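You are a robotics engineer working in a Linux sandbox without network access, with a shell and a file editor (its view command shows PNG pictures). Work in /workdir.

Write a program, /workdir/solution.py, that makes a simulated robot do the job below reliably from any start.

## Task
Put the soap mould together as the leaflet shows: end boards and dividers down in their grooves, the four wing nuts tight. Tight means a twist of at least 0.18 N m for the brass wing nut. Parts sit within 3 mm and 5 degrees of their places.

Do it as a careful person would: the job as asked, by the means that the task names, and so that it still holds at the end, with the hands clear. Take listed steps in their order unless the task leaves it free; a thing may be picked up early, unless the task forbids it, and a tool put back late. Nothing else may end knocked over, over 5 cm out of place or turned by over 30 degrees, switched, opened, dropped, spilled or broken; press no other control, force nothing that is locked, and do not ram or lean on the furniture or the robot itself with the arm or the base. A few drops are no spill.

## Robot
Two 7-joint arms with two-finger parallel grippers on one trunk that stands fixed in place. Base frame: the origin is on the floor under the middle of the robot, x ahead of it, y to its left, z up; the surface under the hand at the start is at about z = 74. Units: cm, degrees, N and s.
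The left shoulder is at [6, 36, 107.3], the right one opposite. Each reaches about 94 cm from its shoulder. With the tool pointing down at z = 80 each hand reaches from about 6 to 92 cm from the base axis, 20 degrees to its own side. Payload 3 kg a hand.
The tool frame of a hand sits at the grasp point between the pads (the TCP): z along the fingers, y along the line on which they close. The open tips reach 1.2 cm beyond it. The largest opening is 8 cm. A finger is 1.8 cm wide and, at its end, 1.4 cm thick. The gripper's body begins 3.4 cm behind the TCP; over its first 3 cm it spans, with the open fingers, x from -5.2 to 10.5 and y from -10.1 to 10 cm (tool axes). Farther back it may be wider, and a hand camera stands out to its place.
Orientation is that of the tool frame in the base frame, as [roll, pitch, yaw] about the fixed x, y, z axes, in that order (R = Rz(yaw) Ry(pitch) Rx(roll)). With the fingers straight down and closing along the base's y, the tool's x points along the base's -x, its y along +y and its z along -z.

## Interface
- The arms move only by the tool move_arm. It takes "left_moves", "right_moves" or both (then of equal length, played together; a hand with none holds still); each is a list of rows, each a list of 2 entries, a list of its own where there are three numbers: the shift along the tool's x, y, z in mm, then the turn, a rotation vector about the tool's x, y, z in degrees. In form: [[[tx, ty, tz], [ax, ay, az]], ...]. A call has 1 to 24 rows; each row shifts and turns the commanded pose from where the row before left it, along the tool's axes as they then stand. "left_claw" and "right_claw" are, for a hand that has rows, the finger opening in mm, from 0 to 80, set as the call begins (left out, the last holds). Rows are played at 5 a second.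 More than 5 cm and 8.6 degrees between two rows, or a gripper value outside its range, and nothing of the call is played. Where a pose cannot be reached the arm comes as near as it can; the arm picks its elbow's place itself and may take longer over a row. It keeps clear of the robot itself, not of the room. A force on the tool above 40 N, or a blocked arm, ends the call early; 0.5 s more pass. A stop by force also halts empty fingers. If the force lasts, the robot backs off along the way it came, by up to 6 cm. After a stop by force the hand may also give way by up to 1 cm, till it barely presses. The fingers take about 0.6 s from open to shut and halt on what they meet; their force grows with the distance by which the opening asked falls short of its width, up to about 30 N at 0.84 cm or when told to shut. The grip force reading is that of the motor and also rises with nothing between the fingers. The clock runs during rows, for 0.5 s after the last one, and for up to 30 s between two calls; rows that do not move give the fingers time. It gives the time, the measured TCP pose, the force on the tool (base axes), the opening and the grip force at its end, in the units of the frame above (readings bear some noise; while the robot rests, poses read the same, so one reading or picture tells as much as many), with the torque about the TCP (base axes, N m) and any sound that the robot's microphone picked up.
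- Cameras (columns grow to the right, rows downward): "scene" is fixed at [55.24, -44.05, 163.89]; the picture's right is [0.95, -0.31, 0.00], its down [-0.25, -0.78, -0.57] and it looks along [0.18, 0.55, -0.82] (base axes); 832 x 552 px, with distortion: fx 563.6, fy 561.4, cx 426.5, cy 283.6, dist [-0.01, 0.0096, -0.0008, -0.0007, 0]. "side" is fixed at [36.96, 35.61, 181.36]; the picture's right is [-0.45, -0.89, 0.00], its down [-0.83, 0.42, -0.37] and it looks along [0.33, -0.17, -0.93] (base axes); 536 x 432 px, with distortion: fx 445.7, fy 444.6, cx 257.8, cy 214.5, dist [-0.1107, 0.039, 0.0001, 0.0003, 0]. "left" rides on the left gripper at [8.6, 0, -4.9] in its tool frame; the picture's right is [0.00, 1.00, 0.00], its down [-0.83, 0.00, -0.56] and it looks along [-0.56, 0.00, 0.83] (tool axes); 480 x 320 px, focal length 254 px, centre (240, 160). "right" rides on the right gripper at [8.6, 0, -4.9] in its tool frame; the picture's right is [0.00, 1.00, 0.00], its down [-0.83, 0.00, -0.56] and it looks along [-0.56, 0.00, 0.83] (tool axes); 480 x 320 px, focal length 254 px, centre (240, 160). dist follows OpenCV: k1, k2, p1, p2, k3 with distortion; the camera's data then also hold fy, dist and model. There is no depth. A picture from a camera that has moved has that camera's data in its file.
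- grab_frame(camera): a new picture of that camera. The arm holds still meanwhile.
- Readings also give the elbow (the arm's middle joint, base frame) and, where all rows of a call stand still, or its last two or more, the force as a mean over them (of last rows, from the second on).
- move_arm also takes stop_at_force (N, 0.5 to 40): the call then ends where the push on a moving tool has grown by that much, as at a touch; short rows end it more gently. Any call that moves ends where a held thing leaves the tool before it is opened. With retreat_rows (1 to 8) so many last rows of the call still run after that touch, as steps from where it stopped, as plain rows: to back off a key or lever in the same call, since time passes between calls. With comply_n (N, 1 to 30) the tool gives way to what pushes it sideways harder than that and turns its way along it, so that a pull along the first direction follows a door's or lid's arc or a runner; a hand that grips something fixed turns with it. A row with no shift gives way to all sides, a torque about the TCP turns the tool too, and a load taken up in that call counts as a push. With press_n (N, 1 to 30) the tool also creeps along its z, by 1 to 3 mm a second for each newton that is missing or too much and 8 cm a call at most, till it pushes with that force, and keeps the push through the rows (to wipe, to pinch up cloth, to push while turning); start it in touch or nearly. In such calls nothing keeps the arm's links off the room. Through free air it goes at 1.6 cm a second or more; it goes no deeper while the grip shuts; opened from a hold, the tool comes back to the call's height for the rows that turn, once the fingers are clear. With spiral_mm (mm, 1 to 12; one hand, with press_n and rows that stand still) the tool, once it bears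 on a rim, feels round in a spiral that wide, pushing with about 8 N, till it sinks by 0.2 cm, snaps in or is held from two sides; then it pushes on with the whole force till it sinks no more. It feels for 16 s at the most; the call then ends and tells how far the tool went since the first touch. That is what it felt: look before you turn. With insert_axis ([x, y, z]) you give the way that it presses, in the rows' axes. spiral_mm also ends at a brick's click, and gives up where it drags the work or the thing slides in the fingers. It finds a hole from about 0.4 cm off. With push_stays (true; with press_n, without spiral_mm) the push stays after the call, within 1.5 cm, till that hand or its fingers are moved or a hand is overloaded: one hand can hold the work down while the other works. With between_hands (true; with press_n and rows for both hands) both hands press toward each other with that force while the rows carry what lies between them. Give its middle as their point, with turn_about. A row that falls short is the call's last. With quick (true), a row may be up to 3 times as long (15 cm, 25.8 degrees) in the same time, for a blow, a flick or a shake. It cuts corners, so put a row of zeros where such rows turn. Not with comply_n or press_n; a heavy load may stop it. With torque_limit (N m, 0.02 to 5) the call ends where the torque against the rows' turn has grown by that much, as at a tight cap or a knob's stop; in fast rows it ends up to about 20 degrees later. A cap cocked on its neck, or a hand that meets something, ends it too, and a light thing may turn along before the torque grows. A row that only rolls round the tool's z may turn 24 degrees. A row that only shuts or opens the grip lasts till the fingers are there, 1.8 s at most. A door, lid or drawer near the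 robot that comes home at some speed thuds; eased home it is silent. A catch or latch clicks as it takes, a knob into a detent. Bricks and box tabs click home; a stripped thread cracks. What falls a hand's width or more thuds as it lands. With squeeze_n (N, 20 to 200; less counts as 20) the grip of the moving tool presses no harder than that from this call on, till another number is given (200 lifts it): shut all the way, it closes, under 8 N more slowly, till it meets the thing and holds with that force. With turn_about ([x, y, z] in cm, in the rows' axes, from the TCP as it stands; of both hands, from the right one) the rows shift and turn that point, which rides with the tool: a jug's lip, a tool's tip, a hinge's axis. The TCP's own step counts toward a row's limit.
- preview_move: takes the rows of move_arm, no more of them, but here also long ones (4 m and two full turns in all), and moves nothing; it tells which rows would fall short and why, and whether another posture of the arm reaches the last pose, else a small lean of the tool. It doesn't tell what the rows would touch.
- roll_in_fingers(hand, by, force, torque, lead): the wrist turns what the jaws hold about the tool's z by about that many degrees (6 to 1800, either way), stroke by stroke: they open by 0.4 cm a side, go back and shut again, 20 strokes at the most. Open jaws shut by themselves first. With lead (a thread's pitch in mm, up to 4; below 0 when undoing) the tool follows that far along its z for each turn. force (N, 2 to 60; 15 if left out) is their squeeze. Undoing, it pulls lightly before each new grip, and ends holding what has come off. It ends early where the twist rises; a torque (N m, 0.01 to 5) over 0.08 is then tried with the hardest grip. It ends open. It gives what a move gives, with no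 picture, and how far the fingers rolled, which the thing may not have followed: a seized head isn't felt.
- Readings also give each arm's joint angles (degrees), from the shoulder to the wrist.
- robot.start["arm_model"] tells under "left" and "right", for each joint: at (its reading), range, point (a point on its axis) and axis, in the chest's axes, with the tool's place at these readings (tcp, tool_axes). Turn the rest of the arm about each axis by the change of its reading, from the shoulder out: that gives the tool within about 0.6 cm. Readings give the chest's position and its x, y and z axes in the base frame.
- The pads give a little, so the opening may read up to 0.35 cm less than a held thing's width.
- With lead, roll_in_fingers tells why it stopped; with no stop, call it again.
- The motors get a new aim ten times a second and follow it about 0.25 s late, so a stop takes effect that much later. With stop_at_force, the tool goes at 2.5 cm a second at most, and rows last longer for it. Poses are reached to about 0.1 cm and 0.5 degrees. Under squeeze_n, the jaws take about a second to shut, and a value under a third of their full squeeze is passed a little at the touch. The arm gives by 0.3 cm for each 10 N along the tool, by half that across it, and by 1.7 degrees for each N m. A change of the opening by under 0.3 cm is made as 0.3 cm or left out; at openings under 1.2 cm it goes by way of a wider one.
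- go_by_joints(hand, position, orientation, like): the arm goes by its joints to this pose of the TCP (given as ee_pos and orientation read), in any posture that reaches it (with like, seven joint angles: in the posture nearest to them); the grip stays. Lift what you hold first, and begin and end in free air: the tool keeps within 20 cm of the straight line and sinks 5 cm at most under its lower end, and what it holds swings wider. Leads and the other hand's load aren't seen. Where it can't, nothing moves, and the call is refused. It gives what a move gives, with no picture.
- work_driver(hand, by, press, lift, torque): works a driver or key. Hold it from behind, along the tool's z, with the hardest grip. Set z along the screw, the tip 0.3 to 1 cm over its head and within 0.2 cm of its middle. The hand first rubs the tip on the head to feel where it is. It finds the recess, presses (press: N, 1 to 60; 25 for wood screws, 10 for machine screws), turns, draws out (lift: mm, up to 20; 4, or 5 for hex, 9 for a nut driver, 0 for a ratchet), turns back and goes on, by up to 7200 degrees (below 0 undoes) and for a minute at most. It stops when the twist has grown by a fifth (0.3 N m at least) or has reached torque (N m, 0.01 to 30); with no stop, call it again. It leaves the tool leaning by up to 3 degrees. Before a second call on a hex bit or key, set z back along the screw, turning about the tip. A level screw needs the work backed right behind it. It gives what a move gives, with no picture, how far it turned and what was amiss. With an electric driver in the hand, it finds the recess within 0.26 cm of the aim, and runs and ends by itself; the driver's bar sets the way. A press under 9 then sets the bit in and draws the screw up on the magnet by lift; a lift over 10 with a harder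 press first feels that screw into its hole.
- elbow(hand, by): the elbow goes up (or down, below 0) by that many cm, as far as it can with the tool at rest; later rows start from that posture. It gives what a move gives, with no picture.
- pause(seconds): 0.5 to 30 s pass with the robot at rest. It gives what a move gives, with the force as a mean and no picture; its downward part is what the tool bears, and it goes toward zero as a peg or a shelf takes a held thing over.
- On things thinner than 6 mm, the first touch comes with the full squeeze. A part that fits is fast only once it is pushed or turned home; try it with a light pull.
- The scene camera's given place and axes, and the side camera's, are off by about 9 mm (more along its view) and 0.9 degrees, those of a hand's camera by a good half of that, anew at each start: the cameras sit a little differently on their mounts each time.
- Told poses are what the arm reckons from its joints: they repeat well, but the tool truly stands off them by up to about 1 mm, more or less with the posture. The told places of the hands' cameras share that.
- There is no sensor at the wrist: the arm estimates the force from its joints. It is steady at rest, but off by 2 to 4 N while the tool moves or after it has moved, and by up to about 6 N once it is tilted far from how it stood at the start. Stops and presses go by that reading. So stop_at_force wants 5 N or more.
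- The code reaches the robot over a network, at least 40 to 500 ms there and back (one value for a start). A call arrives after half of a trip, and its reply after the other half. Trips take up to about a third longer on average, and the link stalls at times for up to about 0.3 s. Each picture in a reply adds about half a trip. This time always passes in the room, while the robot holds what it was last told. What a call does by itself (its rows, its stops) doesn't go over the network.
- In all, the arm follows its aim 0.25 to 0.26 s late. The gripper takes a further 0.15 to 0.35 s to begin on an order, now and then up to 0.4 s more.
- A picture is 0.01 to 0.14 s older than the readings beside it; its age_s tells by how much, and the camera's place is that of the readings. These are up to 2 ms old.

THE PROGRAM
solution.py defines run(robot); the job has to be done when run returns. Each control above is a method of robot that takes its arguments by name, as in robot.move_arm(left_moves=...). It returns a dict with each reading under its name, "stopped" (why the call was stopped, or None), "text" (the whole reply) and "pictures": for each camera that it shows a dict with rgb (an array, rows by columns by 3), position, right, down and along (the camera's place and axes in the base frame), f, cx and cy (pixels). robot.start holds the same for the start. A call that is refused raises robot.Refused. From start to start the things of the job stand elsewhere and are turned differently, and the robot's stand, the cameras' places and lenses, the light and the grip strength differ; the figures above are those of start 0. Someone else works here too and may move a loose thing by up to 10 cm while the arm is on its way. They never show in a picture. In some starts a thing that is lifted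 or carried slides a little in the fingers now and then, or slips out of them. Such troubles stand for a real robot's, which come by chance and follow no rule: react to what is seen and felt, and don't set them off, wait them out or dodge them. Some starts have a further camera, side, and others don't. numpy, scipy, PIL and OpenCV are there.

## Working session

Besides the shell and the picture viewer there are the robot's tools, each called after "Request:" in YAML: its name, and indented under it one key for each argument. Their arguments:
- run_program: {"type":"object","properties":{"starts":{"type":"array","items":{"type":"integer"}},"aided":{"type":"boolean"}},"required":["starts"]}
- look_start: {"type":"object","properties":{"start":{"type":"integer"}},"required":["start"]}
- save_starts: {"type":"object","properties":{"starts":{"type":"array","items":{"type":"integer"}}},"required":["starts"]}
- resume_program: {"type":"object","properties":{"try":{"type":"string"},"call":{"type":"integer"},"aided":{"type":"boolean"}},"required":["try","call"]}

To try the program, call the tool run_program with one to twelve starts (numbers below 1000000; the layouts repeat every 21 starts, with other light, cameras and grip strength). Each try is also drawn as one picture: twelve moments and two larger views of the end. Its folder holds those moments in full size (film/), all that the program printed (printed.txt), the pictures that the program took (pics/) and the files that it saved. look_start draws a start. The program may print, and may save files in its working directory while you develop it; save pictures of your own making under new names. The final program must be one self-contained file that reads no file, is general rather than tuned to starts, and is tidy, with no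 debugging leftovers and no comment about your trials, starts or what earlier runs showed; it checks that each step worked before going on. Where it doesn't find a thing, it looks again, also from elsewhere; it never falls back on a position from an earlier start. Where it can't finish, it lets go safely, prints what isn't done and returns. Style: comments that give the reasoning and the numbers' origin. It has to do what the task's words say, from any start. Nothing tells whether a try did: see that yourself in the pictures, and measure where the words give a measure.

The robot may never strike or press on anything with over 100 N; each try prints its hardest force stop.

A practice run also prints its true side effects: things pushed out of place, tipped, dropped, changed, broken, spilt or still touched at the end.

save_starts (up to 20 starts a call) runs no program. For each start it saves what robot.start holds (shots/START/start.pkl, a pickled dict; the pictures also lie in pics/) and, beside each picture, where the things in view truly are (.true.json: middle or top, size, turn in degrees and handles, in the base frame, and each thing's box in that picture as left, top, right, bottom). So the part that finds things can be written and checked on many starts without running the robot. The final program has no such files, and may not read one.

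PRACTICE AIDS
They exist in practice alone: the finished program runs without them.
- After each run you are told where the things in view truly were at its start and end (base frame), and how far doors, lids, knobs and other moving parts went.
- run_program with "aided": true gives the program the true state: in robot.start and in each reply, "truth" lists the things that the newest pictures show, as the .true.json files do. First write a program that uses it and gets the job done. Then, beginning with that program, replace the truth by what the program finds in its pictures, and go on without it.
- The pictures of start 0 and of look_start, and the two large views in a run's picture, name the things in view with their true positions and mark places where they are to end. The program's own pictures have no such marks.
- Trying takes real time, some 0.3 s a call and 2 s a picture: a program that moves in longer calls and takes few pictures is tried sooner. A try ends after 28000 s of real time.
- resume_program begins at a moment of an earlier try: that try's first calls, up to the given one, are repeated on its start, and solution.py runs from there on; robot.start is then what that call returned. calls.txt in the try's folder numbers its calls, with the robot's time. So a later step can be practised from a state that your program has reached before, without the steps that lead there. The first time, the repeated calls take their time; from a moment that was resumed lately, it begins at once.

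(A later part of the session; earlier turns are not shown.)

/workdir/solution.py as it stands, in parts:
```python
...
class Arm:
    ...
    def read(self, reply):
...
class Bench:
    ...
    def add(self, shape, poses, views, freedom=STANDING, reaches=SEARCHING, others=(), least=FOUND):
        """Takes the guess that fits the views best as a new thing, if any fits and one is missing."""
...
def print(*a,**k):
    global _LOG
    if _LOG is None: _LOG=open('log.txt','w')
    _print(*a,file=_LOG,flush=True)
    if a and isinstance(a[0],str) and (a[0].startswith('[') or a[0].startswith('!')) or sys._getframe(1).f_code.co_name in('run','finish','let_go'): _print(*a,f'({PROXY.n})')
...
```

```bash
cd /workdir; cat src/*.py | grep -v '# DEV$' > solution.py; python3 -m py_compile solution.py; wc solution.py; awk 'length>120{print FILENAME": "FNR}' solution.py; grep -n "print(\|open(\|pickle\|truth\|DEV\|trial\|start [0-9]" solution.py; python3 -m pyflakes solution.py 2>&1 | head; python3 - <<'E'
import ast,re,collections
s=open('/workdir/solution.py').read(); t=ast.parse(s)
names=collections.Counter(re.findall(r'[A-Za-z_]\w*',re.sub(r'#.*','',s)))
defs=set()
for n in ast.walk(t):
    if isinstance(n,(ast.FunctionDef,ast.ClassDef)): defs.add(n.name)
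    if isinstance(n,ast.Name) and isinstance(n.ctx,ast.Store): defs.add(n.id)
    if isinstance(n,ast.Attribute) and isinstance(n.ctx,ast.Store): defs.add(n.attr)
    if isinstance(n,ast.alias): defs.add(n.asname or n.name)
print([d for d in defs if names[d]<2])
# unused locals / args
for f in ast.walk(t):
    if isinstance(f,ast.FunctionDef):
        loads={n.id for n in ast.walk(f) if isinstance(n,ast.Name) and isinstance(n.ctx,ast.Load)}
        st={n.id for n in ast.walk(f) if isinstance(n,ast.Name) and isinstance(n.ctx,ast.Store)}|{a.arg for a in f.args.args}
        u=st-loads-{'_','self'}
        if u: print(f.name,u)
E
grep -n "#" solution.py | grep -iE "run|tried|try|earlier|seen in|observed|was found|turned out" | cut -c1-170
```

```text
  2362  15884 124284 solution.py
1657:                    print(f'Letting go here: {reason}.')
1798:                print(f'Looking again: {reason}.')
1804:        print(f'Not done: {self.left_to_do()}.' if self.left_to_do() else 'The mould is together.')
python3.13: No module named pyflakes
['__matmul__', '__call__']
23:# Sizes as measured in rectified close-ups. The mould's own x runs along it.
56:# ---------------------------------------------------------------- geometry
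1223:        # Two sides that touch make one lump of votes, so each way to rest near the best guess is tried too.
1544:        # The last stretch runs along the pads, for a board that leans.
```

```bash
cd /workdir; grep -n "\.force\b" solution.py; md5sum solution.py; cp solution.py dev/final_a.py
```

```text
7d762c0c92d5df9188df06fff9aee3e1  solution.py
```

Request:
run_program:
  starts: [1097,1098]

```text
start 1097: the program ran to its end; ended at 1451 s after 701 calls; force stops 0; side effects: none; picture: runs/083_start1097/film.png
truly, at the start (base frame, cm): mould base middle [78.8, 3.8, 77.8], turned 17.0 degrees; mould side middle [88.8, 34.5, 76.6], turned -173.0 degrees; mould side middle [74.9, 45.0, 76.6], turned -161.0 degrees; end board middle [78.8, -25.5, 77.4], turned -122.0 degrees; mould divider middle [76.6, -28.9, 78.3], turned -122.0 degrees; mould divider middle [74.5, -32.3, 78.3], turned -122.0 degrees; mould divider middle [72.4, -35.7, 78.3], turned -122.0 degrees; mould divider middle [70.2, -39.0, 78.3], turned -122.0 degrees; end board middle [68.1, -42.4, 77.4], turned -122.0 degrees; brass wing nut middle [60.6, 21.9, 74.6], turned 161.0 degrees; brass wing nut middle [88.2, 18.3, 74.6], turned 90.0 degrees; brass wing nut middle [68.0, 24.5, 74.6], turned -2.0 degrees; brass wing nut middle [75.4, 22.8, 74.6], turned 70.0 degrees; slotted block middle [73.4, -34.0, 75.2], turned -122.0 degrees
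truly, at the end (base frame, cm): mould base middle [64.2, 4.4, 77.8], turned 88.0 degrees; mould side middle [59.5, 4.6, 78.4], turned -92.0 degrees; mould side middle [68.8, 4.3, 78.4], turned 88.0 degrees; end board middle [64.5, 14.7, 78.4], turned -92.0 degrees; mould divider middle [64.4, 10.4, 79.3], turned -92.0 degrees; mould divider middle [64.3, 6.5, 79.3], turned -92.0 degrees; mould divider middle [64.1, 2.4, 79.3], turned -92.0 degrees; mould divider middle [64.0, -1.6, 79.3], turned -92.0 degrees; end board middle [63.8, -5.9, 78.4], turned -92.0 degrees; brass wing nut middle [69.3, 17.0, 82.0], turned -94.0 degrees; brass wing nut middle [59.0, -8.2, 82.0], turned -116.0 degrees; brass wing nut middle [68.4, -8.6, 82.0], turned -125.0 degrees; brass wing nut middle [59.9, 17.3, 82.0], turned -105.0 degrees; slotted block middle [73.5, -33.9, 75.2], turned -122.0 degrees
The mould is together.

start 1098: the program ran to its end; ended at 1787 s after 916 calls; force stops 0; side effects: none; picture: runs/083_start1098/film.png
truly, at the start (base frame, cm): mould base middle [85.4, 9.0, 77.8], turned -4.0 degrees; mould side middle [82.1, 37.8, 76.6], turned -169.0 degrees; mould side middle [73.5, 52.5, 76.6], turned 180.0 degrees; end board middle [75.1, -12.6, 77.4], turned -67.0 degrees; mould divider middle [76.7, -16.3, 78.3], turned -67.0 degrees; mould divider middle [78.2, -20.0, 78.3], turned -67.0 degrees; mould divider middle [79.8, -23.6, 78.3], turned -67.0 degrees; mould divider middle [81.4, -27.3, 78.3], turned -67.0 degrees; end board middle [83.0, -31.0, 77.4], turned -67.0 degrees; brass wing nut middle [77.5, -4.7, 74.6], turned 23.0 degrees; brass wing nut middle [72.9, 26.1, 74.6], turned 92.0 degrees; brass wing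 nut middle [82.0, 62.1, 74.6], turned 65.0 degrees; brass wing nut middle [68.6, 46.3, 74.6], turned -47.0 degrees
truly, at the end (base frame, cm): mould base middle [64.1, 5.2, 77.8], turned 92.0 degrees; mould side middle [59.4, 5.0, 78.4], turned -88.0 degrees; mould side middle [68.9, 5.3, 78.4], turned 92.0 degrees; end board middle [64.4, -5.1, 78.4], turned 92.0 degrees; mould divider middle [64.3, -0.8, 79.3], turned 92.0 degrees; mould divider middle [64.1, 3.2, 79.3], turned 92.0 degrees; mould divider middle [64.1, 7.2, 79.3], turned 92.0 degrees; mould divider middle [63.9, 11.2, 79.3], turned 92.0 degrees; end board middle [63.7, 15.4, 78.4], turned 92.0 degrees; brass wing nut middle [59.0, 17.8, 82.0], turned 85.0 degrees; brass wing nut middle [59.9, -7.8, 82.0], turned -118.0 degrees; brass wing nut middle [68.4, 18.1, 82.0], turned -39.0 degrees; brass wing nut middle [69.3, -7.5, 82.0], turned 70.0 degrees
Looking again: the right arm did not get to [64.5 -1.  89.5]: stopped in row 4 (right hand): the held thing left the tool; the commanded pose is now the measured one.
Looking again: the left arm did not get to [80.  29.  78.1]: stopped in row 8 (left hand): the held thing left the tool; the commanded pose is now the measured one.
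Looking again: the left arm did not get to [74.  33.  78.1]: stopped in row 4 (left hand): the held thing left the tool; the commanded pose is now the measured one.
The mould is together.
```

View /workdir/runs/083_start1098/film.png

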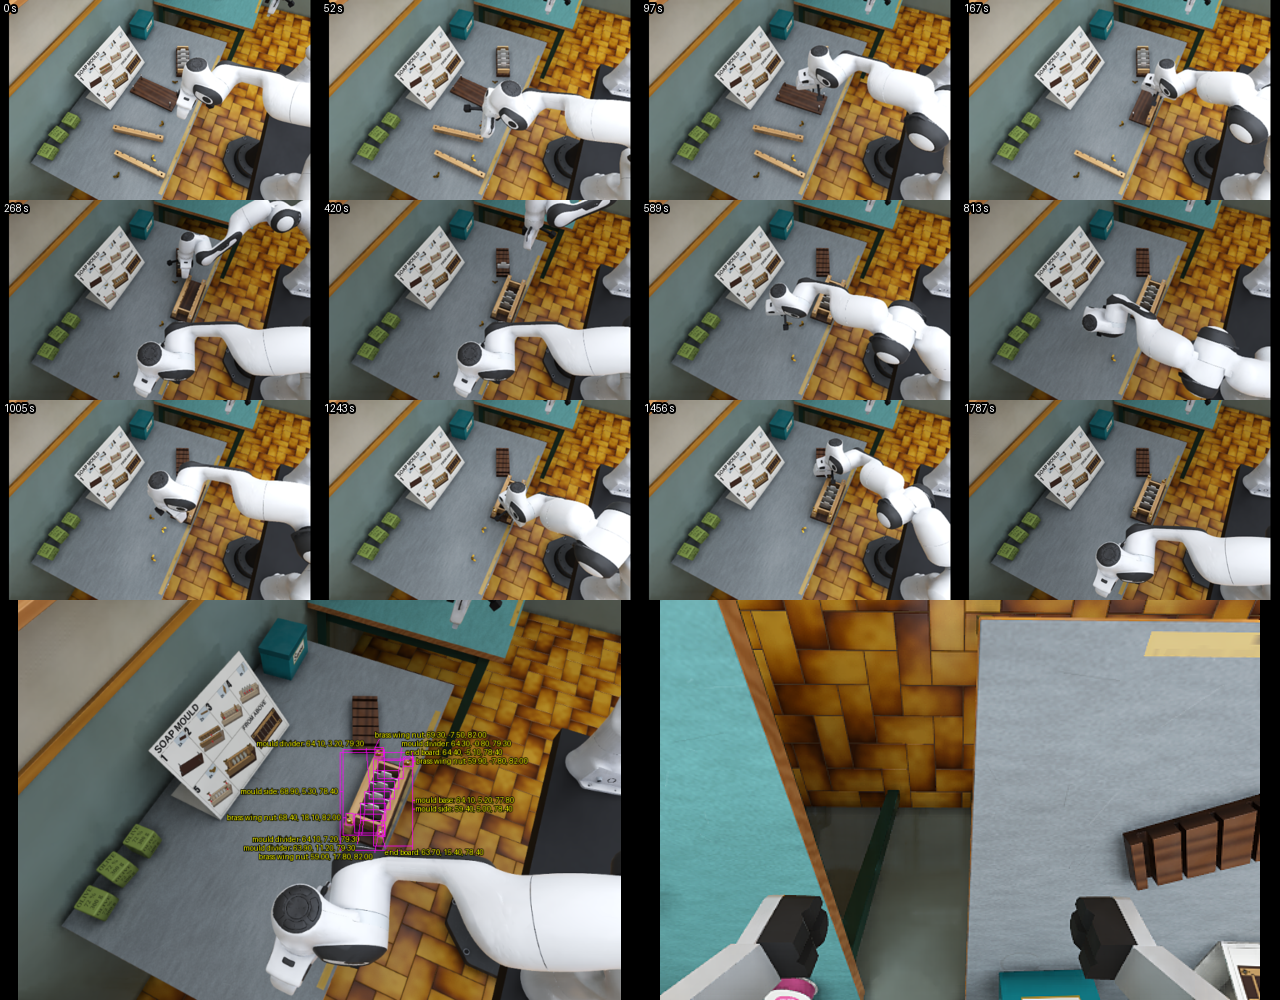

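```bash
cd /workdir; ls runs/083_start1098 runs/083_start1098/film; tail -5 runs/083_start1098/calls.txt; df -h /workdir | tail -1
```

```text
runs/083_start1098:
calls.txt
film
film.png
pics
printed.txt
solution.py

runs/083_start1098/film:
00_0s.png
01_52s.png
02_97s.png
03_167s.png
04_268s.png
05_420s.png
06_589s.png
07_813s.png
08_1005s.png
09_1243s.png
10_1456s.png
11_1787s.png
912 1770.3 s move_arm
913 1770.5 s grab_frame
914 1772.0 s move_arm
915 1772.2 s grab_frame
916 1787.1 s move_arm
/dev/vda        252G   21G   61G  26% /
```

Request:
run_program:
  starts: [1099,1100,1101,1102,1103,1104,1105,1106,1107,1108,1109,1110]

```text
start 1099: the program ran to its end; ended at 1314 s after 721 calls; force stops 0; side effects: none; picture: runs/084_start1099/film.png
truly, at the start (base frame, cm): mould base middle [73.0, 7.9, 77.8], turned 92.0 degrees; mould side middle [78.0, 37.0, 76.6], turned 8.0 degrees; mould side middle [77.6, 55.5, 76.6], turned 149.0 degrees; end board middle [66.4, -16.6, 77.4], turned -89.0 degrees; mould divider middle [66.5, -20.6, 78.3], turned -89.0 degrees; mould divider middle [66.5, -24.6, 78.3], turned -89.0 degrees; mould divider middle [66.6, -28.6, 78.3], turned -89.0 degrees; mould divider middle [66.6, -32.6, 78.3], turned -89.0 degrees; end board middle [66.7, -36.6, 77.4], turned -89.0 degrees; brass wing nut middle [90.4, 14.4, 74.6], turned -149.0 degrees; brass wing nut middle [87.2, 26.7, 74.6], turned -94.0 degrees; brass wing nut middle [71.4, 25.5, 74.6], turned 0.0 degrees; brass wing nut middle [76.8, 28.5, 74.6], turned -141.0 degrees; slotted block middle [66.6, -26.6, 75.2], turned -89.0 degrees
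truly, at the end (base frame, cm): mould base middle [62.4, 39.5, 77.8], turned 95.0 degrees; mould side middle [57.7, 39.1, 78.4], turned -85.0 degrees; mould side middle [67.0, 40.0, 78.4], turned 95.0 degrees; end board middle [61.4, 49.7, 78.4], turned -84.0 degrees; mould divider middle [61.7, 45.4, 79.3], turned -85.0 degrees; mould divider middle [62.1, 41.5, 79.3], turned -85.0 degrees; mould divider middle [62.5, 37.5, 79.3], turned -84.0 degrees; mould divider middle [62.9, 33.5, 79.3], turned -84.0 degrees; end board middle [63.4, 29.2, 78.4], turned -84.0 degrees; brass wing nut middle [58.9, 26.3, 82.0], turned -94.0 degrees; brass wing nut middle [68.3, 27.2, 82.0], turned -123.0 degrees; brass wing nut middle [65.9, 52.7, 82.0], turned 88.0 degrees; brass wing nut middle [56.5, 51.8, 82.0], turned -100.0 degrees; slotted block middle [66.6, -26.6, 75.2], turned -89.0 degrees
The mould is together.

start 1100: the program ran to its end; ended at 1659 s after 808 calls; force stops 1, the hardest at 40 N; side effects: none; picture: runs/084_start1100/film.png
truly, at the start (base frame, cm): mould base middle [89.0, 12.6, 77.8], turned 94.0 degrees; mould side middle [76.3, 43.7, 76.6], turned 11.0 degrees; mould side middle [72.5, 57.8, 76.6], turned 8.0 degrees; end board middle [80.1, -16.6, 77.4], turned -84.0 degrees; mould divider middle [80.5, -20.6, 78.3], turned -84.0 degrees; mould divider middle [80.9, -24.5, 78.3], turned -84.0 degrees; mould divider middle [81.4, -28.5, 78.3], turned -84.0 degrees; mould divider middle [81.8, -32.5, 78.3], turned -84.0 degrees; end board middle [82.3, -36.5, 77.4], turned -84.0 degrees; brass wing nut middle [62.1, 16.7, 74.6], turned -58.0 degrees; brass wing nut middle [77.3, 34.9, 74.6], turned 149.0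 degrees; brass wing nut middle [77.3, 51.3, 74.6], turned 8.0 degrees; brass wing nut middle [66.0, 23.4, 74.6], turned -3.0 degrees; slotted block middle [81.2, -26.5, 75.2], turned -84.0 degrees
truly, at the end (base frame, cm): mould base middle [61.7, 4.8, 77.8], turned 90.0 degrees; mould side middle [56.9, 4.8, 78.4], turned -90.0 degrees; mould side middle [66.3, 4.8, 78.4], turned 90.0 degrees; end board middle [61.6, 15.1, 78.4], turned -90.0 degrees; mould divider middle [61.7, 10.8, 79.3], turned -90.0 degrees; mould divider middle [61.7, 6.8, 79.3], turned -90.0 degrees; mould divider middle [61.7, 2.8, 79.3], turned -90.0 degrees; mould divider middle [61.7, -1.2, 79.3], turned -90.0 degrees; end board middle [61.7, -5.5, 78.4], turned -90.0 degrees; brass wing nut middle [66.4, -8.0, 82.0], turned 74.0 degrees; brass wing nut middle [66.3, 17.6, 82.0], turned -89.0 degrees; brass wing nut middle [57.0, -8.0, 82.0], turned -126.0 degrees; brass wing nut middle [56.9, 17.6, 82.0], turned -104.0 degrees; slotted block middle [81.2, -26.6, 75.2], turned -83.0 degrees
Looking again: the wing nut did not come tight.
The mould is together.

start 1101: the program ran to its end; ended at 1335 s after 747 calls; force stops 0; side effects: none; picture: runs/084_start1101/film.png
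truly, at the start (base frame, cm): mould base middle [81.7, 8.3, 77.8], turned -176.0 degrees; mould side middle [81.0, 36.8, 76.6], turned -2.0 degrees; mould side middle [71.4, 43.8, 76.6], turned 2.0 degrees; end board middle [79.8, -18.1, 77.4], turned -84.0 degrees; mould divider middle [80.2, -22.1, 78.3], turned -84.0 degrees; mould divider middle [80.6, -26.1, 78.3], turned -84.0 degrees; mould divider middle [81.0, -30.1, 78.3], turned -84.0 degrees; mould divider middle [81.4, -34.1, 78.3], turned -84.0 degrees; end board middle [81.8, -38.0, 77.4], turned -84.0 degrees; brass wing nut middle [67.8, -4.8, 74.6], turned 46.0 degrees; brass wing nut middle [84.0, 22.6, 74.6], turned 100.0 degrees; brass wing nut middle [71.4, 49.3, 74.6], turned -167.0 degrees; brass wing nut middle [61.2, 21.5, 74.6], turned -76.0 degrees; slotted block middle [80.8, -28.1, 75.2], turned -84.0 degrees
truly, at the end (base frame, cm): mould base middle [61.9, 5.5, 77.8], turned -92.0 degrees; mould side middle [57.2, 5.6, 78.4], turned -92.0 degrees; mould side middle [66.6, 5.3, 78.4], turned 88.0 degrees; end board middle [62.3, 15.7, 78.4], turned -92.0 degrees; mould divider middle [62.1, 11.4, 79.3], turned -92.0 degrees; mould divider middle [62.0, 7.4, 79.3], turned -92.0 degrees; mould divider middle [61.8, 3.4, 79.3], turned -92.0 degrees; mould divider middle [61.7, -0.5, 79.3], turned -92.0 degrees; end board middle [61.5, -4.8, 78.4], turned -92.0 degrees; brass wing nut middle [57.6, 18.5, 82.0], turned 88.0 degrees; brass wing nut middle [67.0, 18.1, 82.0], turned 81.0 degrees; brass wing nut middle [56.7, -7.1, 82.0], turned 67.0 degrees; brass wing nut middle [66.1, -7.4, 82.0], turned 59.0 degrees; slotted block middle [80.8, -28.1, 75.2], turned -84.0 degrees
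The mould is together.

start 1102: the program ran to its end; ended at 1804 s after 992 calls; force stops 0; side effects: none; picture: runs/084_start1102/film.png
truly, at the start (base frame, cm): mould base middle [76.8, 13.6, 77.8], turned -92.0 degrees; mould side middle [71.9, 48.0, 76.6], turned -1.0 degrees; mould side middle [65.1, 66.3, 76.6], turned -111.0 degrees; end board middle [79.9, -8.8, 77.4], turned -93.0 degrees; mould divider middle [79.7, -12.8, 78.3], turned -93.0 degrees; mould divider middle [79.5, -16.8, 78.3], turned -93.0 degrees; mould divider middle [79.3, -20.8, 78.3], turned -93.0 degrees; mould divider middle [79.0, -24.8, 78.3], turned -93.0 degrees; end board middle [78.8, -28.8, 77.4], turned -93.0 degrees; brass wing nut middle [61.3, 26.1, 74.6], turned 23.0 degrees; brass wing nut middle [76.2, 40.1, 74.6], turned 110.0 degrees; brass wing nut middle [83.6, 32.9, 74.6], turned -4.0 degrees; brass wing nut middle [90.9, 25.0, 74.6], turned 40.0 degrees; slotted block middle [79.4, -18.8, 75.2], turned -93.0 degrees
truly, at the end (base frame, cm): mould base middle [61.2, 2.9, 77.8], turned -91.0 degrees; mould side middle [56.4, 3.0, 78.4], turned -91.0 degrees; mould side middle [65.9, 2.8, 78.4], turned 89.0 degrees; end board middle [61.3, 13.2, 78.4], turned -91.0 degrees; mould divider middle [61.2, 8.9, 79.3], turned -91.0 degrees; mould divider middle [61.1, 4.9, 79.3], turned -91.0 degrees; mould divider middle [61.2, 0.9, 79.3], turned -91.0 degrees; mould divider middle [61.0, -3.1, 79.3], turned -91.0 degrees; end board middle [60.9, -7.4, 78.4], turned -91.0 degrees; brass wing nut middle [56.7, 15.8, 82.0], turned 66.0 degrees; brass wing nut middle [66.1, 15.6, 82.0], turned -82.0 degrees; brass wing nut middle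 [56.2, -9.8, 82.0], turned -113.0 degrees; brass wing nut middle [65.6, -10.0, 82.0], turned 60.0 degrees
Looking again: the right arm did not get to [62.5 11.9 89.7]: stopped in row 4 (right hand): the held thing left the tool; the commanded pose is now the measured one.
Looking again: the left arm did not get to [57.4 19.  86. ]: stopped in row 17 (left hand): the held thing left the tool; the commanded pose is now the measured one.
Looking again: the left arm did not get to [72.5 22.9 78.1]: stopped in row 5 (left hand): the held thing left the tool; the commanded pose is now the measured one.
Looking again: the left arm did not get to [57.1 15.9 86. ]: stopped in row 6 (left hand): the held thing left the tool; the commanded pose is now the measured one.
The mould is together.

start 1103: the program ran to its end; ended at 1425 s after 748 calls; force stops 0; side effects: none; picture: runs/084_start1103/film.png
truly, at the start (base frame, cm): mould base middle [75.0, 1.0, 77.8], turned -90.0 degrees; mould side middle [75.6, 30.9, 76.6], turned 3.0 degrees; mould side middle [72.4, 44.6, 76.6], turned 179.0 degrees; end board middle [80.5, -19.3, 77.4], turned -81.0 degrees; mould divider middle [81.1, -23.3, 78.3], turned -81.0 degrees; mould divider middle [81.8, -27.2, 78.3], turned -81.0 degrees; mould divider middle [82.4, -31.2, 78.3], turned -81.0 degrees; mould divider middle [83.0, -35.1, 78.3], turned -81.0 degrees; end board middle [83.6, -39.1, 77.4], turned -81.0 degrees; brass wing nut middle [75.5, 22.0, 74.6], turned -40.0 degrees; brass wing nut middle [89.0, 22.6, 74.6], turned 174.0 degrees; brass wing nut middle [87.4, -5.0, 74.6], turned -9.0 degrees; brass wing nut middle [58.8, 5.3, 74.6], turned -176.0 degrees; slotted block middle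 [82.1, -29.2, 75.2], turned -81.0 degrees
truly, at the end (base frame, cm): mould base middle [61.8, 21.5, 77.8], turned -86.0 degrees; mould side middle [57.1, 21.2, 78.4], turned -86.0 degrees; mould side middle [66.5, 21.9, 78.4], turned 94.0 degrees; end board middle [61.1, 31.9, 78.4], turned -86.0 degrees; mould divider middle [61.4, 27.6, 79.3], turned -86.0 degrees; mould divider middle [61.6, 23.6, 79.3], turned -86.0 degrees; mould divider middle [61.8, 19.6, 79.3], turned -86.0 degrees; mould divider middle [62.2, 15.5, 79.3], turned -86.0 degrees; end board middle [62.5, 11.3, 78.4], turned -86.0 degrees; brass wing nut middle [67.4, 9.1, 82.0], turned 119.0 degrees; brass wing nut middle [56.3, 34.0, 82.0], turned 85.0 degrees; brass wing nut middle [58.0, 8.4, 82.0], turned 67.0 degrees; brass wing nut middle [65.6, 34.6, 82.0], turned 88.0 degrees; slotted block middle [82.1, -29.2, 75.2], turned -81.0 degrees
The mould is together.

start 1104: the program ran to its end; ended at 1310 s after 703 calls; force stops 0; side effects: none; picture: runs/084_start1104/film.png
truly, at the start (base frame, cm): mould base middle [77.4, 4.0, 77.8], turned -166.0 degrees; mould side middle [74.6, 37.7, 76.6], turned -5.0 degrees; mould side middle [69.4, 52.3, 76.6], turned 41.0 degrees; end board middle [66.2, -11.4, 77.4], turned -86.0 degrees; mould divider middle [66.5, -15.4, 78.3], turned -86.0 degrees; mould divider middle [66.8, -19.4, 78.3], turned -86.0 degrees; mould divider middle [67.1, -23.4, 78.3], turned -86.0 degrees; mould divider middle [67.4, -27.4, 78.3], turned -86.0 degrees; end board middle [67.7, -31.3, 77.4], turned -86.0 degrees; brass wing nut middle [77.2, 18.7, 74.6], turned -78.0 degrees; brass wing nut middle [71.9, 18.2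, 74.6], turned -64.0 degrees; brass wing nut middle [82.9, 20.5, 74.6], turned 139.0 degrees; brass wing nut middle [83.3, 29.1, 74.6], turned -79.0 degrees; slotted block middle [66.9, -21.4, 75.2], turned -86.0 degrees
truly, at the end (base frame, cm): mould base middle [61.1, 9.0, 77.8], turned 94.0 degrees; mould side middle [65.7, 9.3, 78.4], turned 94.0 degrees; mould side middle [56.4, 8.6, 78.4], turned -85.0 degrees; end board middle [61.9, -1.3, 78.4], turned 94.0 degrees; mould divider middle [61.5, 3.0, 79.3], turned 94.0 degrees; mould divider middle [61.2, 6.9, 79.3], turned 94.0 degrees; mould divider middle [60.9, 10.9, 79.3], turned 94.0 degrees; mould divider middle [60.6, 14.9, 79.3], turned 94.0 degrees; end board middle [60.3, 19.2, 78.4], turned 94.0 degrees; brass wing nut middle [66.8, -3.4, 82.0], turned -111.0 degrees; brass wing nut middle [64.8, 22.1, 82.0], turned -91.0 degrees; brass wing nut middle [55.4, 21.3, 82.0], turned -94.0 degrees; brass wing nut middle [57.4, -4.2, 82.0], turned -169.0 degrees; slotted block middle [66.9, -21.4, 75.2], turned -86.0 degrees
The mould is together.

start 1105: the program ran to its end; ended at 1325 s after 682 calls; force stops 0; side effects: none; picture: runs/084_start1105/film.png
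truly, at the start (base frame, cm): mould base middle [73.0, -4.9, 77.8], turned 174.0 degrees; mould side middle [74.0, 34.5, 76.6], turned 0.0 degrees; mould side middle [70.0, 43.5, 76.6], turned 180.0 degrees; end board middle [81.6, -19.7, 77.4], turned -96.0 degrees; mould divider middle [81.2, -23.7, 78.3], turned -96.0 degrees; mould divider middle [80.7, -27.7, 78.3], turned -96.0 degrees; mould divider middle [80.3, -31.6, 78.3], turned -96.0 degrees; mould divider middle [79.8, -35.6, 78.3], turned -96.0 degrees; end board middle [79.4, -39.6, 77.4], turned -96.0 degrees; brass wing nut middle [64.2, 20.9, 74.6], turned 153.0 degrees; brass wing nut middle [79.4, 28.8, 74.6], turned 155.0 degrees; brass wing nut middle [89.4, 7.3, 74.6], turned -116.0 degrees; brass wing nut middle [69.6, 10.0, 74.6], turned 134.0 degrees; slotted block middle [80.5, -29.6, 75.2], turned -96.0 degrees
truly, at the end (base frame, cm): mould base middle [62.0, 4.5, 77.8], turned 91.0 degrees; mould side middle [66.7, 4.6, 78.4], turned 91.0 degrees; mould side middle [57.3, 4.4, 78.4], turned -89.0 degrees; end board middle [61.8, 14.8, 78.4], turned -88.0 degrees; mould divider middle [61.8, 10.5, 79.3], turned -88.0 degrees; mould divider middle [61.9, 6.5, 79.3], turned -88.0 degrees; mould divider middle [62.0, 2.5, 79.3], turned -88.0 degrees; mould divider middle [62.1, -1.5, 79.3], turned -88.0 degrees; end board middle [62.2, -5.8, 78.4], turned -88.0 degrees; brass wing nut middle [57.1, 17.2, 82.0], turned -101.0 degrees; brass wing nut middle [66.9, -8.2, 82.0], turned -118.0 degrees; brass wing nut middle [57.5, -8.4, 82.0], turned 59.0 degrees; brass wing nut middle [66.5, 17.4, 82.0], turned -98.0 degrees; slotted block middle [80.5, -29.7, 75.2], turned -97.0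 degrees
The mould is together.

start 1106: the program ran to its end; ended at 1563 s after 739 calls; force stops 0; side effects: none; picture: runs/084_start1106/film.png
truly, at the start (base frame, cm): mould base middle [76.7, 3.2, 77.8], turned -179.0 degrees; mould side middle [91.3, 43.3, 76.6], turned 21.0 degrees; mould side middle [64.3, 42.7, 76.6], turned 92.0 degrees; end board middle [77.7, -15.5, 77.4], turned -73.0 degrees; mould divider middle [78.9, -19.3, 78.3], turned -73.0 degrees; mould divider middle [80.1, -23.1, 78.3], turned -73.0 degrees; mould divider middle [81.3, -26.9, 78.3], turned -73.0 degrees; mould divider middle [82.5, -30.7, 78.3], turned -73.0 degrees; end board middle [83.7, -34.6, 77.4], turned -73.0 degrees; brass wing nut middle [79.6, 19.9, 74.6], turned 179.0 degrees; brass wing nut middle [66.0, 25.3, 74.6], turned 174.0 degrees; brass wing nut middle [89.9, 31.6, 74.6], turned 3.0 degrees; brass wing nut middle [84.6, 27.2, 74.6], turned 91.0 degrees; slotted block middle [80.7, -25.0, 75.2], turned -73.0 degrees
truly, at the end (base frame, cm): mould base middle [61.2, 4.7, 77.8], turned -89.0 degrees; mould side middle [65.8, 4.8, 78.4], turned 91.0 degrees; mould side middle [56.5, 4.5, 78.4], turned -89.0 degrees; end board middle [60.9, 15.0, 78.4], turned -89.0 degrees; mould divider middle [60.9, 10.7, 79.3], turned -88.0 degrees; mould divider middle [61.0, 6.7, 79.3], turned -89.0 degrees; mould divider middle [61.1, 2.7, 79.3], turned -89.0 degrees; mould divider middle [61.2, -1.3, 79.3], turned -89.0 degrees; end board middle [61.3, -5.6, 78.4], turned -89.0 degrees; brass wing nut middle [66.1, -8.0, 82.0], turned -112.0 degrees; brass wing nut middle [56.7, -8.2, 82.0], turned -120.0 degrees; brass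 wing nut middle [56.2, 17.4, 82.0], turned 73.0 degrees; brass wing nut middle [65.6, 17.6, 82.0], turned -121.0 degrees; slotted block middle [80.7, -25.2, 75.2], turned -73.0 degrees
Looking again: the right arm did not get to [61.4  6.4 89.6]: stopped in row 3 (right hand): the held thing left the tool; the commanded pose is now the measured one.
The mould is together.

start 1107: the program ran to its end; ended at 1261 s after 696 calls; force stops 0; side effects: none; picture: runs/084_start1107/film.png
truly, at the start (base frame, cm): mould base middle [73.8, 2.3, 77.8], turned -31.0 degrees; mould side middle [74.0, 39.5, 76.6], turned 0.0 degrees; mould side middle [64.5, 53.7, 76.6], turned -135.0 degrees; end board middle [69.4, -20.9, 77.4], turned -74.0 degrees; mould divider middle [70.5, -24.7, 78.3], turned -74.0 degrees; mould divider middle [71.7, -28.6, 78.3], turned -74.0 degrees; mould divider middle [72.8, -32.4, 78.3], turned -74.0 degrees; mould divider middle [73.9, -36.3, 78.3], turned -74.0 degrees; end board middle [75.1, -40.1, 77.4], turned -74.0 degrees; brass wing nut middle [89.5, 28.8, 74.6], turned -134.0 degrees; brass wing nut middle [71.3, 28.4, 74.6], turned 39.0 degrees; brass wing nut middle [64.5, 35.7, 74.6], turned 163.0 degrees; brass wing nut middle [76.9, 22.1, 74.6], turned -149.0 degrees; slotted block middle [72.2, -30.5, 75.2], turned -74.0 degrees
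truly, at the end (base frame, cm): mould base middle [61.3, 2.4, 77.8], turned -90.0 degrees; mould side middle [56.6, 2.5, 78.4], turned -90.0 degrees; mould side middle [66.0, 2.4, 78.4], turned 90.0 degrees; end board middle [61.3, 12.8, 78.4], turned -90.0 degrees; mould divider middle [61.3, 8.5, 79.3], turned -90.0 degrees; mould divider middle [61.2, 4.5, 79.3], turned -90.0 degrees; mould divider middle [61.3, 0.5, 79.3], turned -90.0 degrees; mould divider middle [61.3, -3.5, 79.3], turned -90.0 degrees; end board middle [61.3, -7.9, 78.4], turned -90.0 degrees; brass wing nut middle [66.0, -10.4, 82.0], turned -122.0 degrees; brass wing nut middle [56.7, 15.2, 82.0], turned 85.0 degrees; brass wing nut middle [66.1, 15.2, 82.0], turned -96.0 degrees; brass wing nut middle [56.6, -10.4, 82.0], turned -131.0 degrees; slotted block middle [72.2, -30.5, 75.2], turned -74.0 degrees
Looking again: the wing nut did not come tight.
The mould is together.

start 1108: the program ran to its end; ended at 1364 s after 721 calls; force stops 0; side effects: none; picture: runs/084_start1108/film.png
truly, at the start (base frame, cm): mould base middle [76.2, 2.7, 77.8], turned 10.0 degrees; mould side middle [84.6, 34.7, 76.6], turned -13.0 degrees; mould side middle [74.0, 42.5, 76.6], turned 0.0 degrees; end board middle [61.1, -13.9, 77.4], turned -66.0 degrees; mould divider middle [62.7, -17.6, 78.3], turned -66.0 degrees; mould divider middle [64.4, -21.2, 78.3], turned -66.0 degrees; mould divider middle [66.0, -24.8, 78.3], turned -66.0 degrees; mould divider middle [67.7, -28.5, 78.3], turned -66.0 degrees; end board middle [69.3, -32.1, 77.4], turned -66.0 degrees; brass wing nut middle [82.2, 47.9, 74.6], turned -75.0 degrees; brass wing nut middle [84.6,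 16.3, 74.6], turned 62.0 degrees; brass wing nut middle [61.7, 16.5, 74.6], turned 55.0 degrees; brass wing nut middle [79.4, 24.3, 74.6], turned 99.0 degrees; slotted block middle [65.2, -23.0, 75.2], turned -66.0 degrees
truly, at the end (base frame, cm): mould base middle [62.0, 6.8, 77.8], turned -83.0 degrees; mould side middle [66.6, 7.4, 78.4], turned 97.0 degrees; mould side middle [57.3, 6.3, 78.4], turned -83.0 degrees; end board middle [63.2, -3.3, 78.4], turned 97.0 degrees; mould divider middle [62.6, 0.9, 79.3], turned 97.0 degrees; mould divider middle [62.2, 4.9, 79.3], turned 97.0 degrees; mould divider middle [61.7, 8.9, 79.3], turned 97.0 degrees; mould divider middle [61.3, 12.9, 79.3], turned 97.0 degrees; end board middle [60.8, 17.1, 78.4], turned 97.0 degrees; brass wing nut middle [58.8, -6.4, 82.0], turned 54.0 degrees; brass wing nut middle [55.8, 19.0, 82.0], turned -101.0 degrees; brass wing nut middle [65.1, 20.1, 82.0], turned -89.0 degrees; brass wing nut middle [68.1, -5.3, 82.0], turned -127.0 degrees; slotted block middle [65.2, -23.0, 75.2], turned -66.0 degrees
The mould is together.

start 1109: the program ran to its end; ended at 1608 s after 711 calls; force stops 0; side effects: none; picture: runs/084_start1109/film.png
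truly, at the start (base frame, cm): mould base middle [75.0, -4.5, 77.8], turned -90.0 degrees; mould side middle [82.6, 24.4, 76.6], turned 175.0 degrees; mould side middle [72.6, 35.3, 76.6], turned -20.0 degrees; end board middle [72.4, -29.1, 77.4], turned -117.0 degrees; mould divider middle [70.5, -32.6, 78.3], turned -117.0 degrees; mould divider middle [68.7, -36.2, 78.3], turned -117.0 degrees; mould divider middle [66.9, -39.7, 78.3], turned -117.0 degrees; mould divider middle [65.1, -43.3, 78.3], turned -117.0 degrees; end board middle [63.2, -46.9, 77.4], turned -117.0 degrees; brass wing nut middle [62.7, 17.9, 74.6], turned -69.0 degrees; brass wing nut middle [87.2, -5.8, 74.6], turned 89.0 degrees; brass wing nut middle [85.5, 3.8, 74.6], turned -84.0 degrees; brass wing nut middle [59.3, -1.1, 74.6], turned -69.0 degrees; slotted block middle [67.8, -38.0, 75.2], turned -117.0 degrees
truly, at the end (base frame, cm): mould base middle [62.0, 31.6, 77.8], turned -92.0 degrees; mould side middle [57.3, 31.8, 78.4], turned -92.0 degrees; mould side middle [66.7, 31.5, 78.4], turned 88.0 degrees; end board middle [62.3, 41.9, 78.4], turned -92.0 degrees; mould divider middle [62.1, 37.6, 79.3], turned -92.0 degrees; mould divider middle [62.0, 33.6, 79.3], turned -92.0 degrees; mould divider middle [61.8, 29.6, 79.3], turned -92.0 degrees; mould divider middle [61.7, 25.7, 79.3], turned -92.0 degrees; end board middle [61.6, 21.3, 78.4], turned -92.0 degrees; brass wing nut middle [67.1, 44.2, 82.0], turned -98.0 degrees; brass wing nut middle [66.3, 18.6, 82.0], turned -119.0 degrees; brass wing nut middle [56.9, 18.9, 82.0], turned -100.0 degrees; brass wing nut middle [57.7, 44.5, 82.0], turned -96.0 degrees; slotted block middle [67.8, -38.0, 75.2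], turned -117.0 degrees
The mould is together.

start 1110: the program ran to its end; ended at 1773 s after 811 calls; force stops 0; side effects: none; picture: runs/084_start1110/film.png
truly, at the start (base frame, cm): mould base middle [70.5, 8.5, 77.8], turned -172.0 degrees; mould side middle [71.2, 51.9, 76.6], turned -5.0 degrees; mould side middle [82.2, 67.1, 76.6], turned -134.0 degrees; end board middle [81.9, -8.3, 77.4], turned -80.0 degrees; mould divider middle [82.6, -12.2, 78.3], turned -80.0 degrees; mould divider middle [83.3, -16.2, 78.3], turned -80.0 degrees; mould divider middle [84.0, -20.1, 78.3], turned -80.0 degrees; mould divider middle [84.7, -24.0, 78.3], turned -80.0 degrees; end board middle [85.4, -28.0, 77.4], turned -80.0 degrees; brass wing nut middle [82.4, 36.6, 74.6], turned 174.0 degrees; brass wing nut middle [56.7, 41.5, 74.6], turned -81.0 degrees; brass wing nut middle [72.3, 21.1, 74.6], turned 66.0 degrees; brass wing nut middle [66.2, 26.7, 74.6], turned 162.0 degrees; slotted block middle [83.6, -18.1, 75.2], turned -80.0 degrees
truly, at the end (base frame, cm): mould base middle [61.6, 5.0, 77.8], turned -92.0 degrees; mould side middle [56.8, 5.1, 78.4], turned -92.0 degrees; mould side middle [66.2, 4.8, 78.4], turned 88.0 degrees; end board middle [61.2, -5.4, 78.4], turned -92.0 degrees; mould divider middle [61.8, 10.9, 79.3], turned -92.0 degrees; mould divider middle [61.7, 6.9, 79.3], turned -92.0 degrees; mould divider middle [61.5, 2.9, 79.3], turned -92.0 degrees; mould divider middle [61.3, -1.1, 79.3], turned -92.0 degrees; end board middle [61.9, 15.2, 78.4], turned -92.0 degrees; brass wing nut middle [66.7, 17.6, 82.0], turned 86.0 degrees; brass wing nut middle [56.4, -7.6, 82.0], turned 65.0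 degrees; brass wing nut middle [57.3, 17.9, 82.0], turned 83.0 degrees; brass wing nut middle [65.8, -7.9, 82.0], turned -120.0 degrees
Looking again: the left arm did not get to [61.  32.  78.1]: stopped in row 4 (left hand): the held thing left the tool; the commanded pose is now the measured one.
Looking again: the left arm did not get to [64.3 32.2 77.3]: stopped in row 24 (left hand): the held thing left the tool; the commanded pose is now the measured one.
The mould is together.
```

```bash
cd /workdir; cat > /tmp/meas.py <<'E'
import numpy as np
# base ; 2 sides ; 6 boards ; 4 nuts  (x y yaw) from the tool's true end lists; heights were 78.4 / 79.3 / 82.0 throughout
D={
1097:"64.2 4.4 88;59.5 4.6 -92;68.8 4.3 88;64.5 14.7 -92;64.4 10.4 -92;64.3 6.5 -92;64.1 2.4 -92;64.0 -1.6 -92;63.8 -5.9 -92;69.3 17.0;59.0 -8.2;68.4 -8.6;59.9 17.3",
1098:"64.1 5.2 92;59.4 5.0 -88;68.9 5.3 92;64.4 -5.1 92;64.3 -0.8 92;64.1 3.2 92;64.1 7.2 92;63.9 11.2 92;63.7 15.4 92;59.0 17.8;59.9 -7.8;68.4 18.1;69.3 -7.5",
1099:"62.4 39.5 95;57.7 39.1 -85;67.0 40.0 95;61.4 49.7 -84;61.7 45.4 -85;62.1 41.5 -85;62.5 37.5 -84;62.9 33.5 -84;63.4 29.2 -84;58.9 26.3;68.3 27.2;65.9 52.7;56.5 51.8",
1100:"61.7 4.8 90;56.9 4.8 -90;66.3 4.8 90;61.6 15.1 -90;61.7 10.8 -90;61.7 6.8 -90;61.7 2.8 -90;61.7 -1.2 -90;61.7 -5.5 -90;66.4 -8.0;66.3 17.6;57.0 -8.0;56.9 17.6",
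1101:"61.9 5.5 -92;57.2 5.6 -92;66.6 5.3 88;62.3 15.7 -92;62.1 11.4 -92;62.0 7.4 -92;61.8 3.4 -92;61.7 -0.5 -92;61.5 -4.8 -92;57.6 18.5;67.0 18.1;56.7 -7.1;66.1 -7.4",
1102:"61.2 2.9 -91;56.4 3.0 -91;65.9 2.8 89;61.3 13.2 -91;61.2 8.9 -91;61.1 4.9 -91;61.2 0.9 -91;61.0 -3.1 -91;60.9 -7.4 -91;56.7 15.8;66.1 15.6;56.2 -9.8;65.6 -10.0",
1103:"61.8 21.5 -86;57.1 21.2 -86;66.5 21.9 94;61.1 31.9 -86;61.4 27.6 -86;61.6 23.6 -86;61.8 19.6 -86;62.2 15.5 -86;62.5 11.3 -86;67.4 9.1;56.3 34.0;58.0 8.4;65.6 34.6",
1104:"61.1 9.0 94;65.7 9.3 94;56.4 8.6 -85;61.9 -1.3 94;61.5 3.0 94;61.2 6.9 94;60.9 10.9 94;60.6 14.9 94;60.3 19.2 94;66.8 -3.4;64.8 22.1;55.4 21.3;57.4 -4.2",
1105:"62.0 4.5 91;66.7 4.6 91;57.3 4.4 -89;61.8 14.8 -88;61.8 10.5 -88;61.9 6.5 -88;62.0 2.5 -88;62.1 -1.5 -88;62.2 -5.8 -88;57.1 17.2;66.9 -8.2;57.5 -8.4;66.5 17.4",
1106:"61.2 4.7 -89;65.8 4.8 91;56.5 4.5 -89;60.9 15.0 -89;60.9 10.7 -88;61.0 6.7 -89;61.1 2.7 -89;61.2 -1.3 -89;61.3 -5.6 -89;66.1 -8.0;56.7 -8.2;56.2 17.4;65.6 17.6",
1107:"61.3 2.4 -90;56.6 2.5 -90;66.0 2.4 90;61.3 12.8 -90;61.3 8.5 -90;61.2 4.5 -90;61.3 0.5 -90;61.3 -3.5 -90;61.3 -7.9 -90;66.0 -10.4;56.7 15.2;66.1 15.2;56.6 -10.4",
1108:"62.0 6.8 -83;66.6 7.4 97;57.3 6.3 -83;63.2 -3.3 97;62.6 0.9 97;62.2 4.9 97;61.7 8.9 97;61.3 12.9 97;60.8 17.1 97;58.8 -6.4;55.8 19.0;65.1 20.1;68.1 -5.3",
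1109:"62.0 31.6 -92;57.3 31.8 -92;66.7 31.5 88;62.3 41.9 -92;62.1 37.6 -92;62.0 33.6 -92;61.8 29.6 -92;61.7 25.7 -92;61.6 21.3 -92;67.1 44.2;66.3 18.6;56.9 18.9;57.7 44.5",
1110:"61.6 5.0 -92;56.8 5.1 -92;66.2 4.8 88;61.2 -5.4 -92;61.8 10.9 -92;61.7 6.9 -92;61.5 2.9 -92;61.3 -1.1 -92;61.9 15.2 -92;66.7 17.6;56.4 -7.6;57.3 17.9;65.8 -7.9"}
seats=[np.array([[0,4.7],[0,-4.7]]),np.array([[x,0] for x in(-10.3,-6,-2,2,6,10.3)]),np.array([[x,y] for x in(-12.8,12.8) for y in(-4.7,4.7)])]
for k,s in D.items():
    r=[list(map(float,t.split())) for t in s.split(';')]; b=r[0]; a=np.radians(b[2]); R=np.array([[np.cos(a),np.sin(a)],[-np.sin(a),np.cos(a)]])
    out=[]
    for g,S in zip((r[1:3],r[3:9],r[9:]),seats):
        d=np.array([np.linalg.norm(S-R@(np.array(p[:2])-b[:2]),axis=1) for p in g]); assert len(set(d.argmin(1)))==len(g); out.append(10*d.min(1).max())
    print(k,'worst mm sides/boards/nuts',np.round(out,1),'worst deg',max(abs((p[2]-b[2]+90)%180-90) for p in r[1:9]))
E
python3 /tmp/meas.py; cat runs/084_start1100/printed.txt; grep -v "move_arm$\|grab_frame$" runs/084_start1100/calls.txt | head -20; ls runs/084_start1100/pics | wc -l
```

```text
1097 worst mm sides/boards/nuts [1.2 1.1 0.7] worst deg 0.0
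1098 worst mm sides/boards/nuts [1.2 1.  0.9] worst deg 0.0
1099 worst mm sides/boards/nuts [1.2 1.9 1.1] worst deg 1.0
1100 worst mm sides/boards/nuts [1. 1. 1.] worst deg 0.0
1101 worst mm sides/boards/nuts [0.6 1.1 0.8] worst deg 0.0
1102 worst mm sides/boards/nuts [1.  1.3 0.8] worst deg 0.0
1103 worst mm sides/boards/nuts [0.7 1.7 1. ] worst deg 0.0
1104 worst mm sides/boards/nuts [0.9 1.2 1.8] worst deg 1.0
1105 worst mm sides/boards/nuts [0.2 1.  0.3] worst deg 1.0
1106 worst mm sides/boards/nuts [1.2 2.  0.8] worst deg 1.0
1107 worst mm sides/boards/nuts [1.  1.4 1. ] worst deg 0.0
1108 worst mm sides/boards/nuts [0.8 1.5 1.3] worst deg 0.0
1109 worst mm sides/boards/nuts [0.6 1.3 0.8] worst deg 0.0
1110 worst mm sides/boards/nuts [1.2 1.4 0.8] worst deg 0.0
Looking again: the wing nut did not come tight.
The mould is together.
12 21.3 s elbow
33 57.5 s elbow
345 599.6 s elbow
431 803.9 s elbow
518 1012.3 s go_by_joints
520 1018.9 s elbow
529 1037.5 s elbow
627 1273.1 s elbow
716 1483.3 s go_by_joints
724 1497.4 s elbow
745 1531.3 s elbow
776 1594.4 s elbow
797 1628.8 s elbow
510
```

View /workdir/runs/084_start1100/film.png

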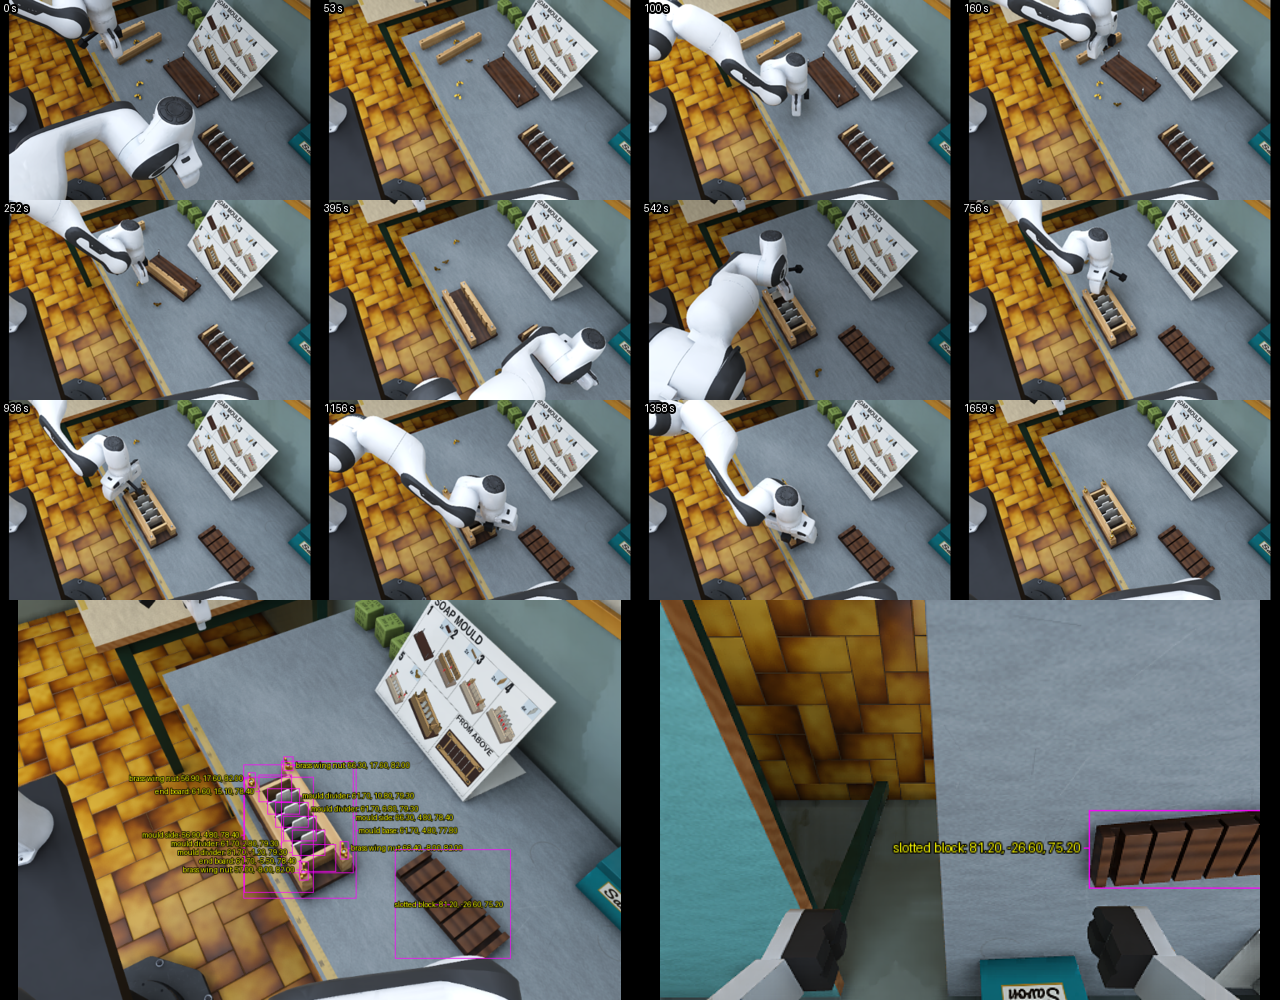

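```bash
cd /workdir; md5sum solution.py runs/083_start1097/solution.py runs/084_start1110/solution.py; cat runs/08[34]_start*/printed.txt | sed 's/.*\(held thing left the tool\).*/\1/' | sort | uniq -c; grep -l "left the tool" runs/08[34]_start*/printed.txt | wc -l
```

```text
7d762c0c92d5df9188df06fff9aee3e1  solution.py
7d762c0c92d5df9188df06fff9aee3e1  runs/083_start1097/solution.py
7d762c0c92d5df9188df06fff9aee3e1  runs/084_start1110/solution.py
      2 Looking again: the wing nut did not come tight.
     14 The mould is together.
     10 held thing left the tool
4
```

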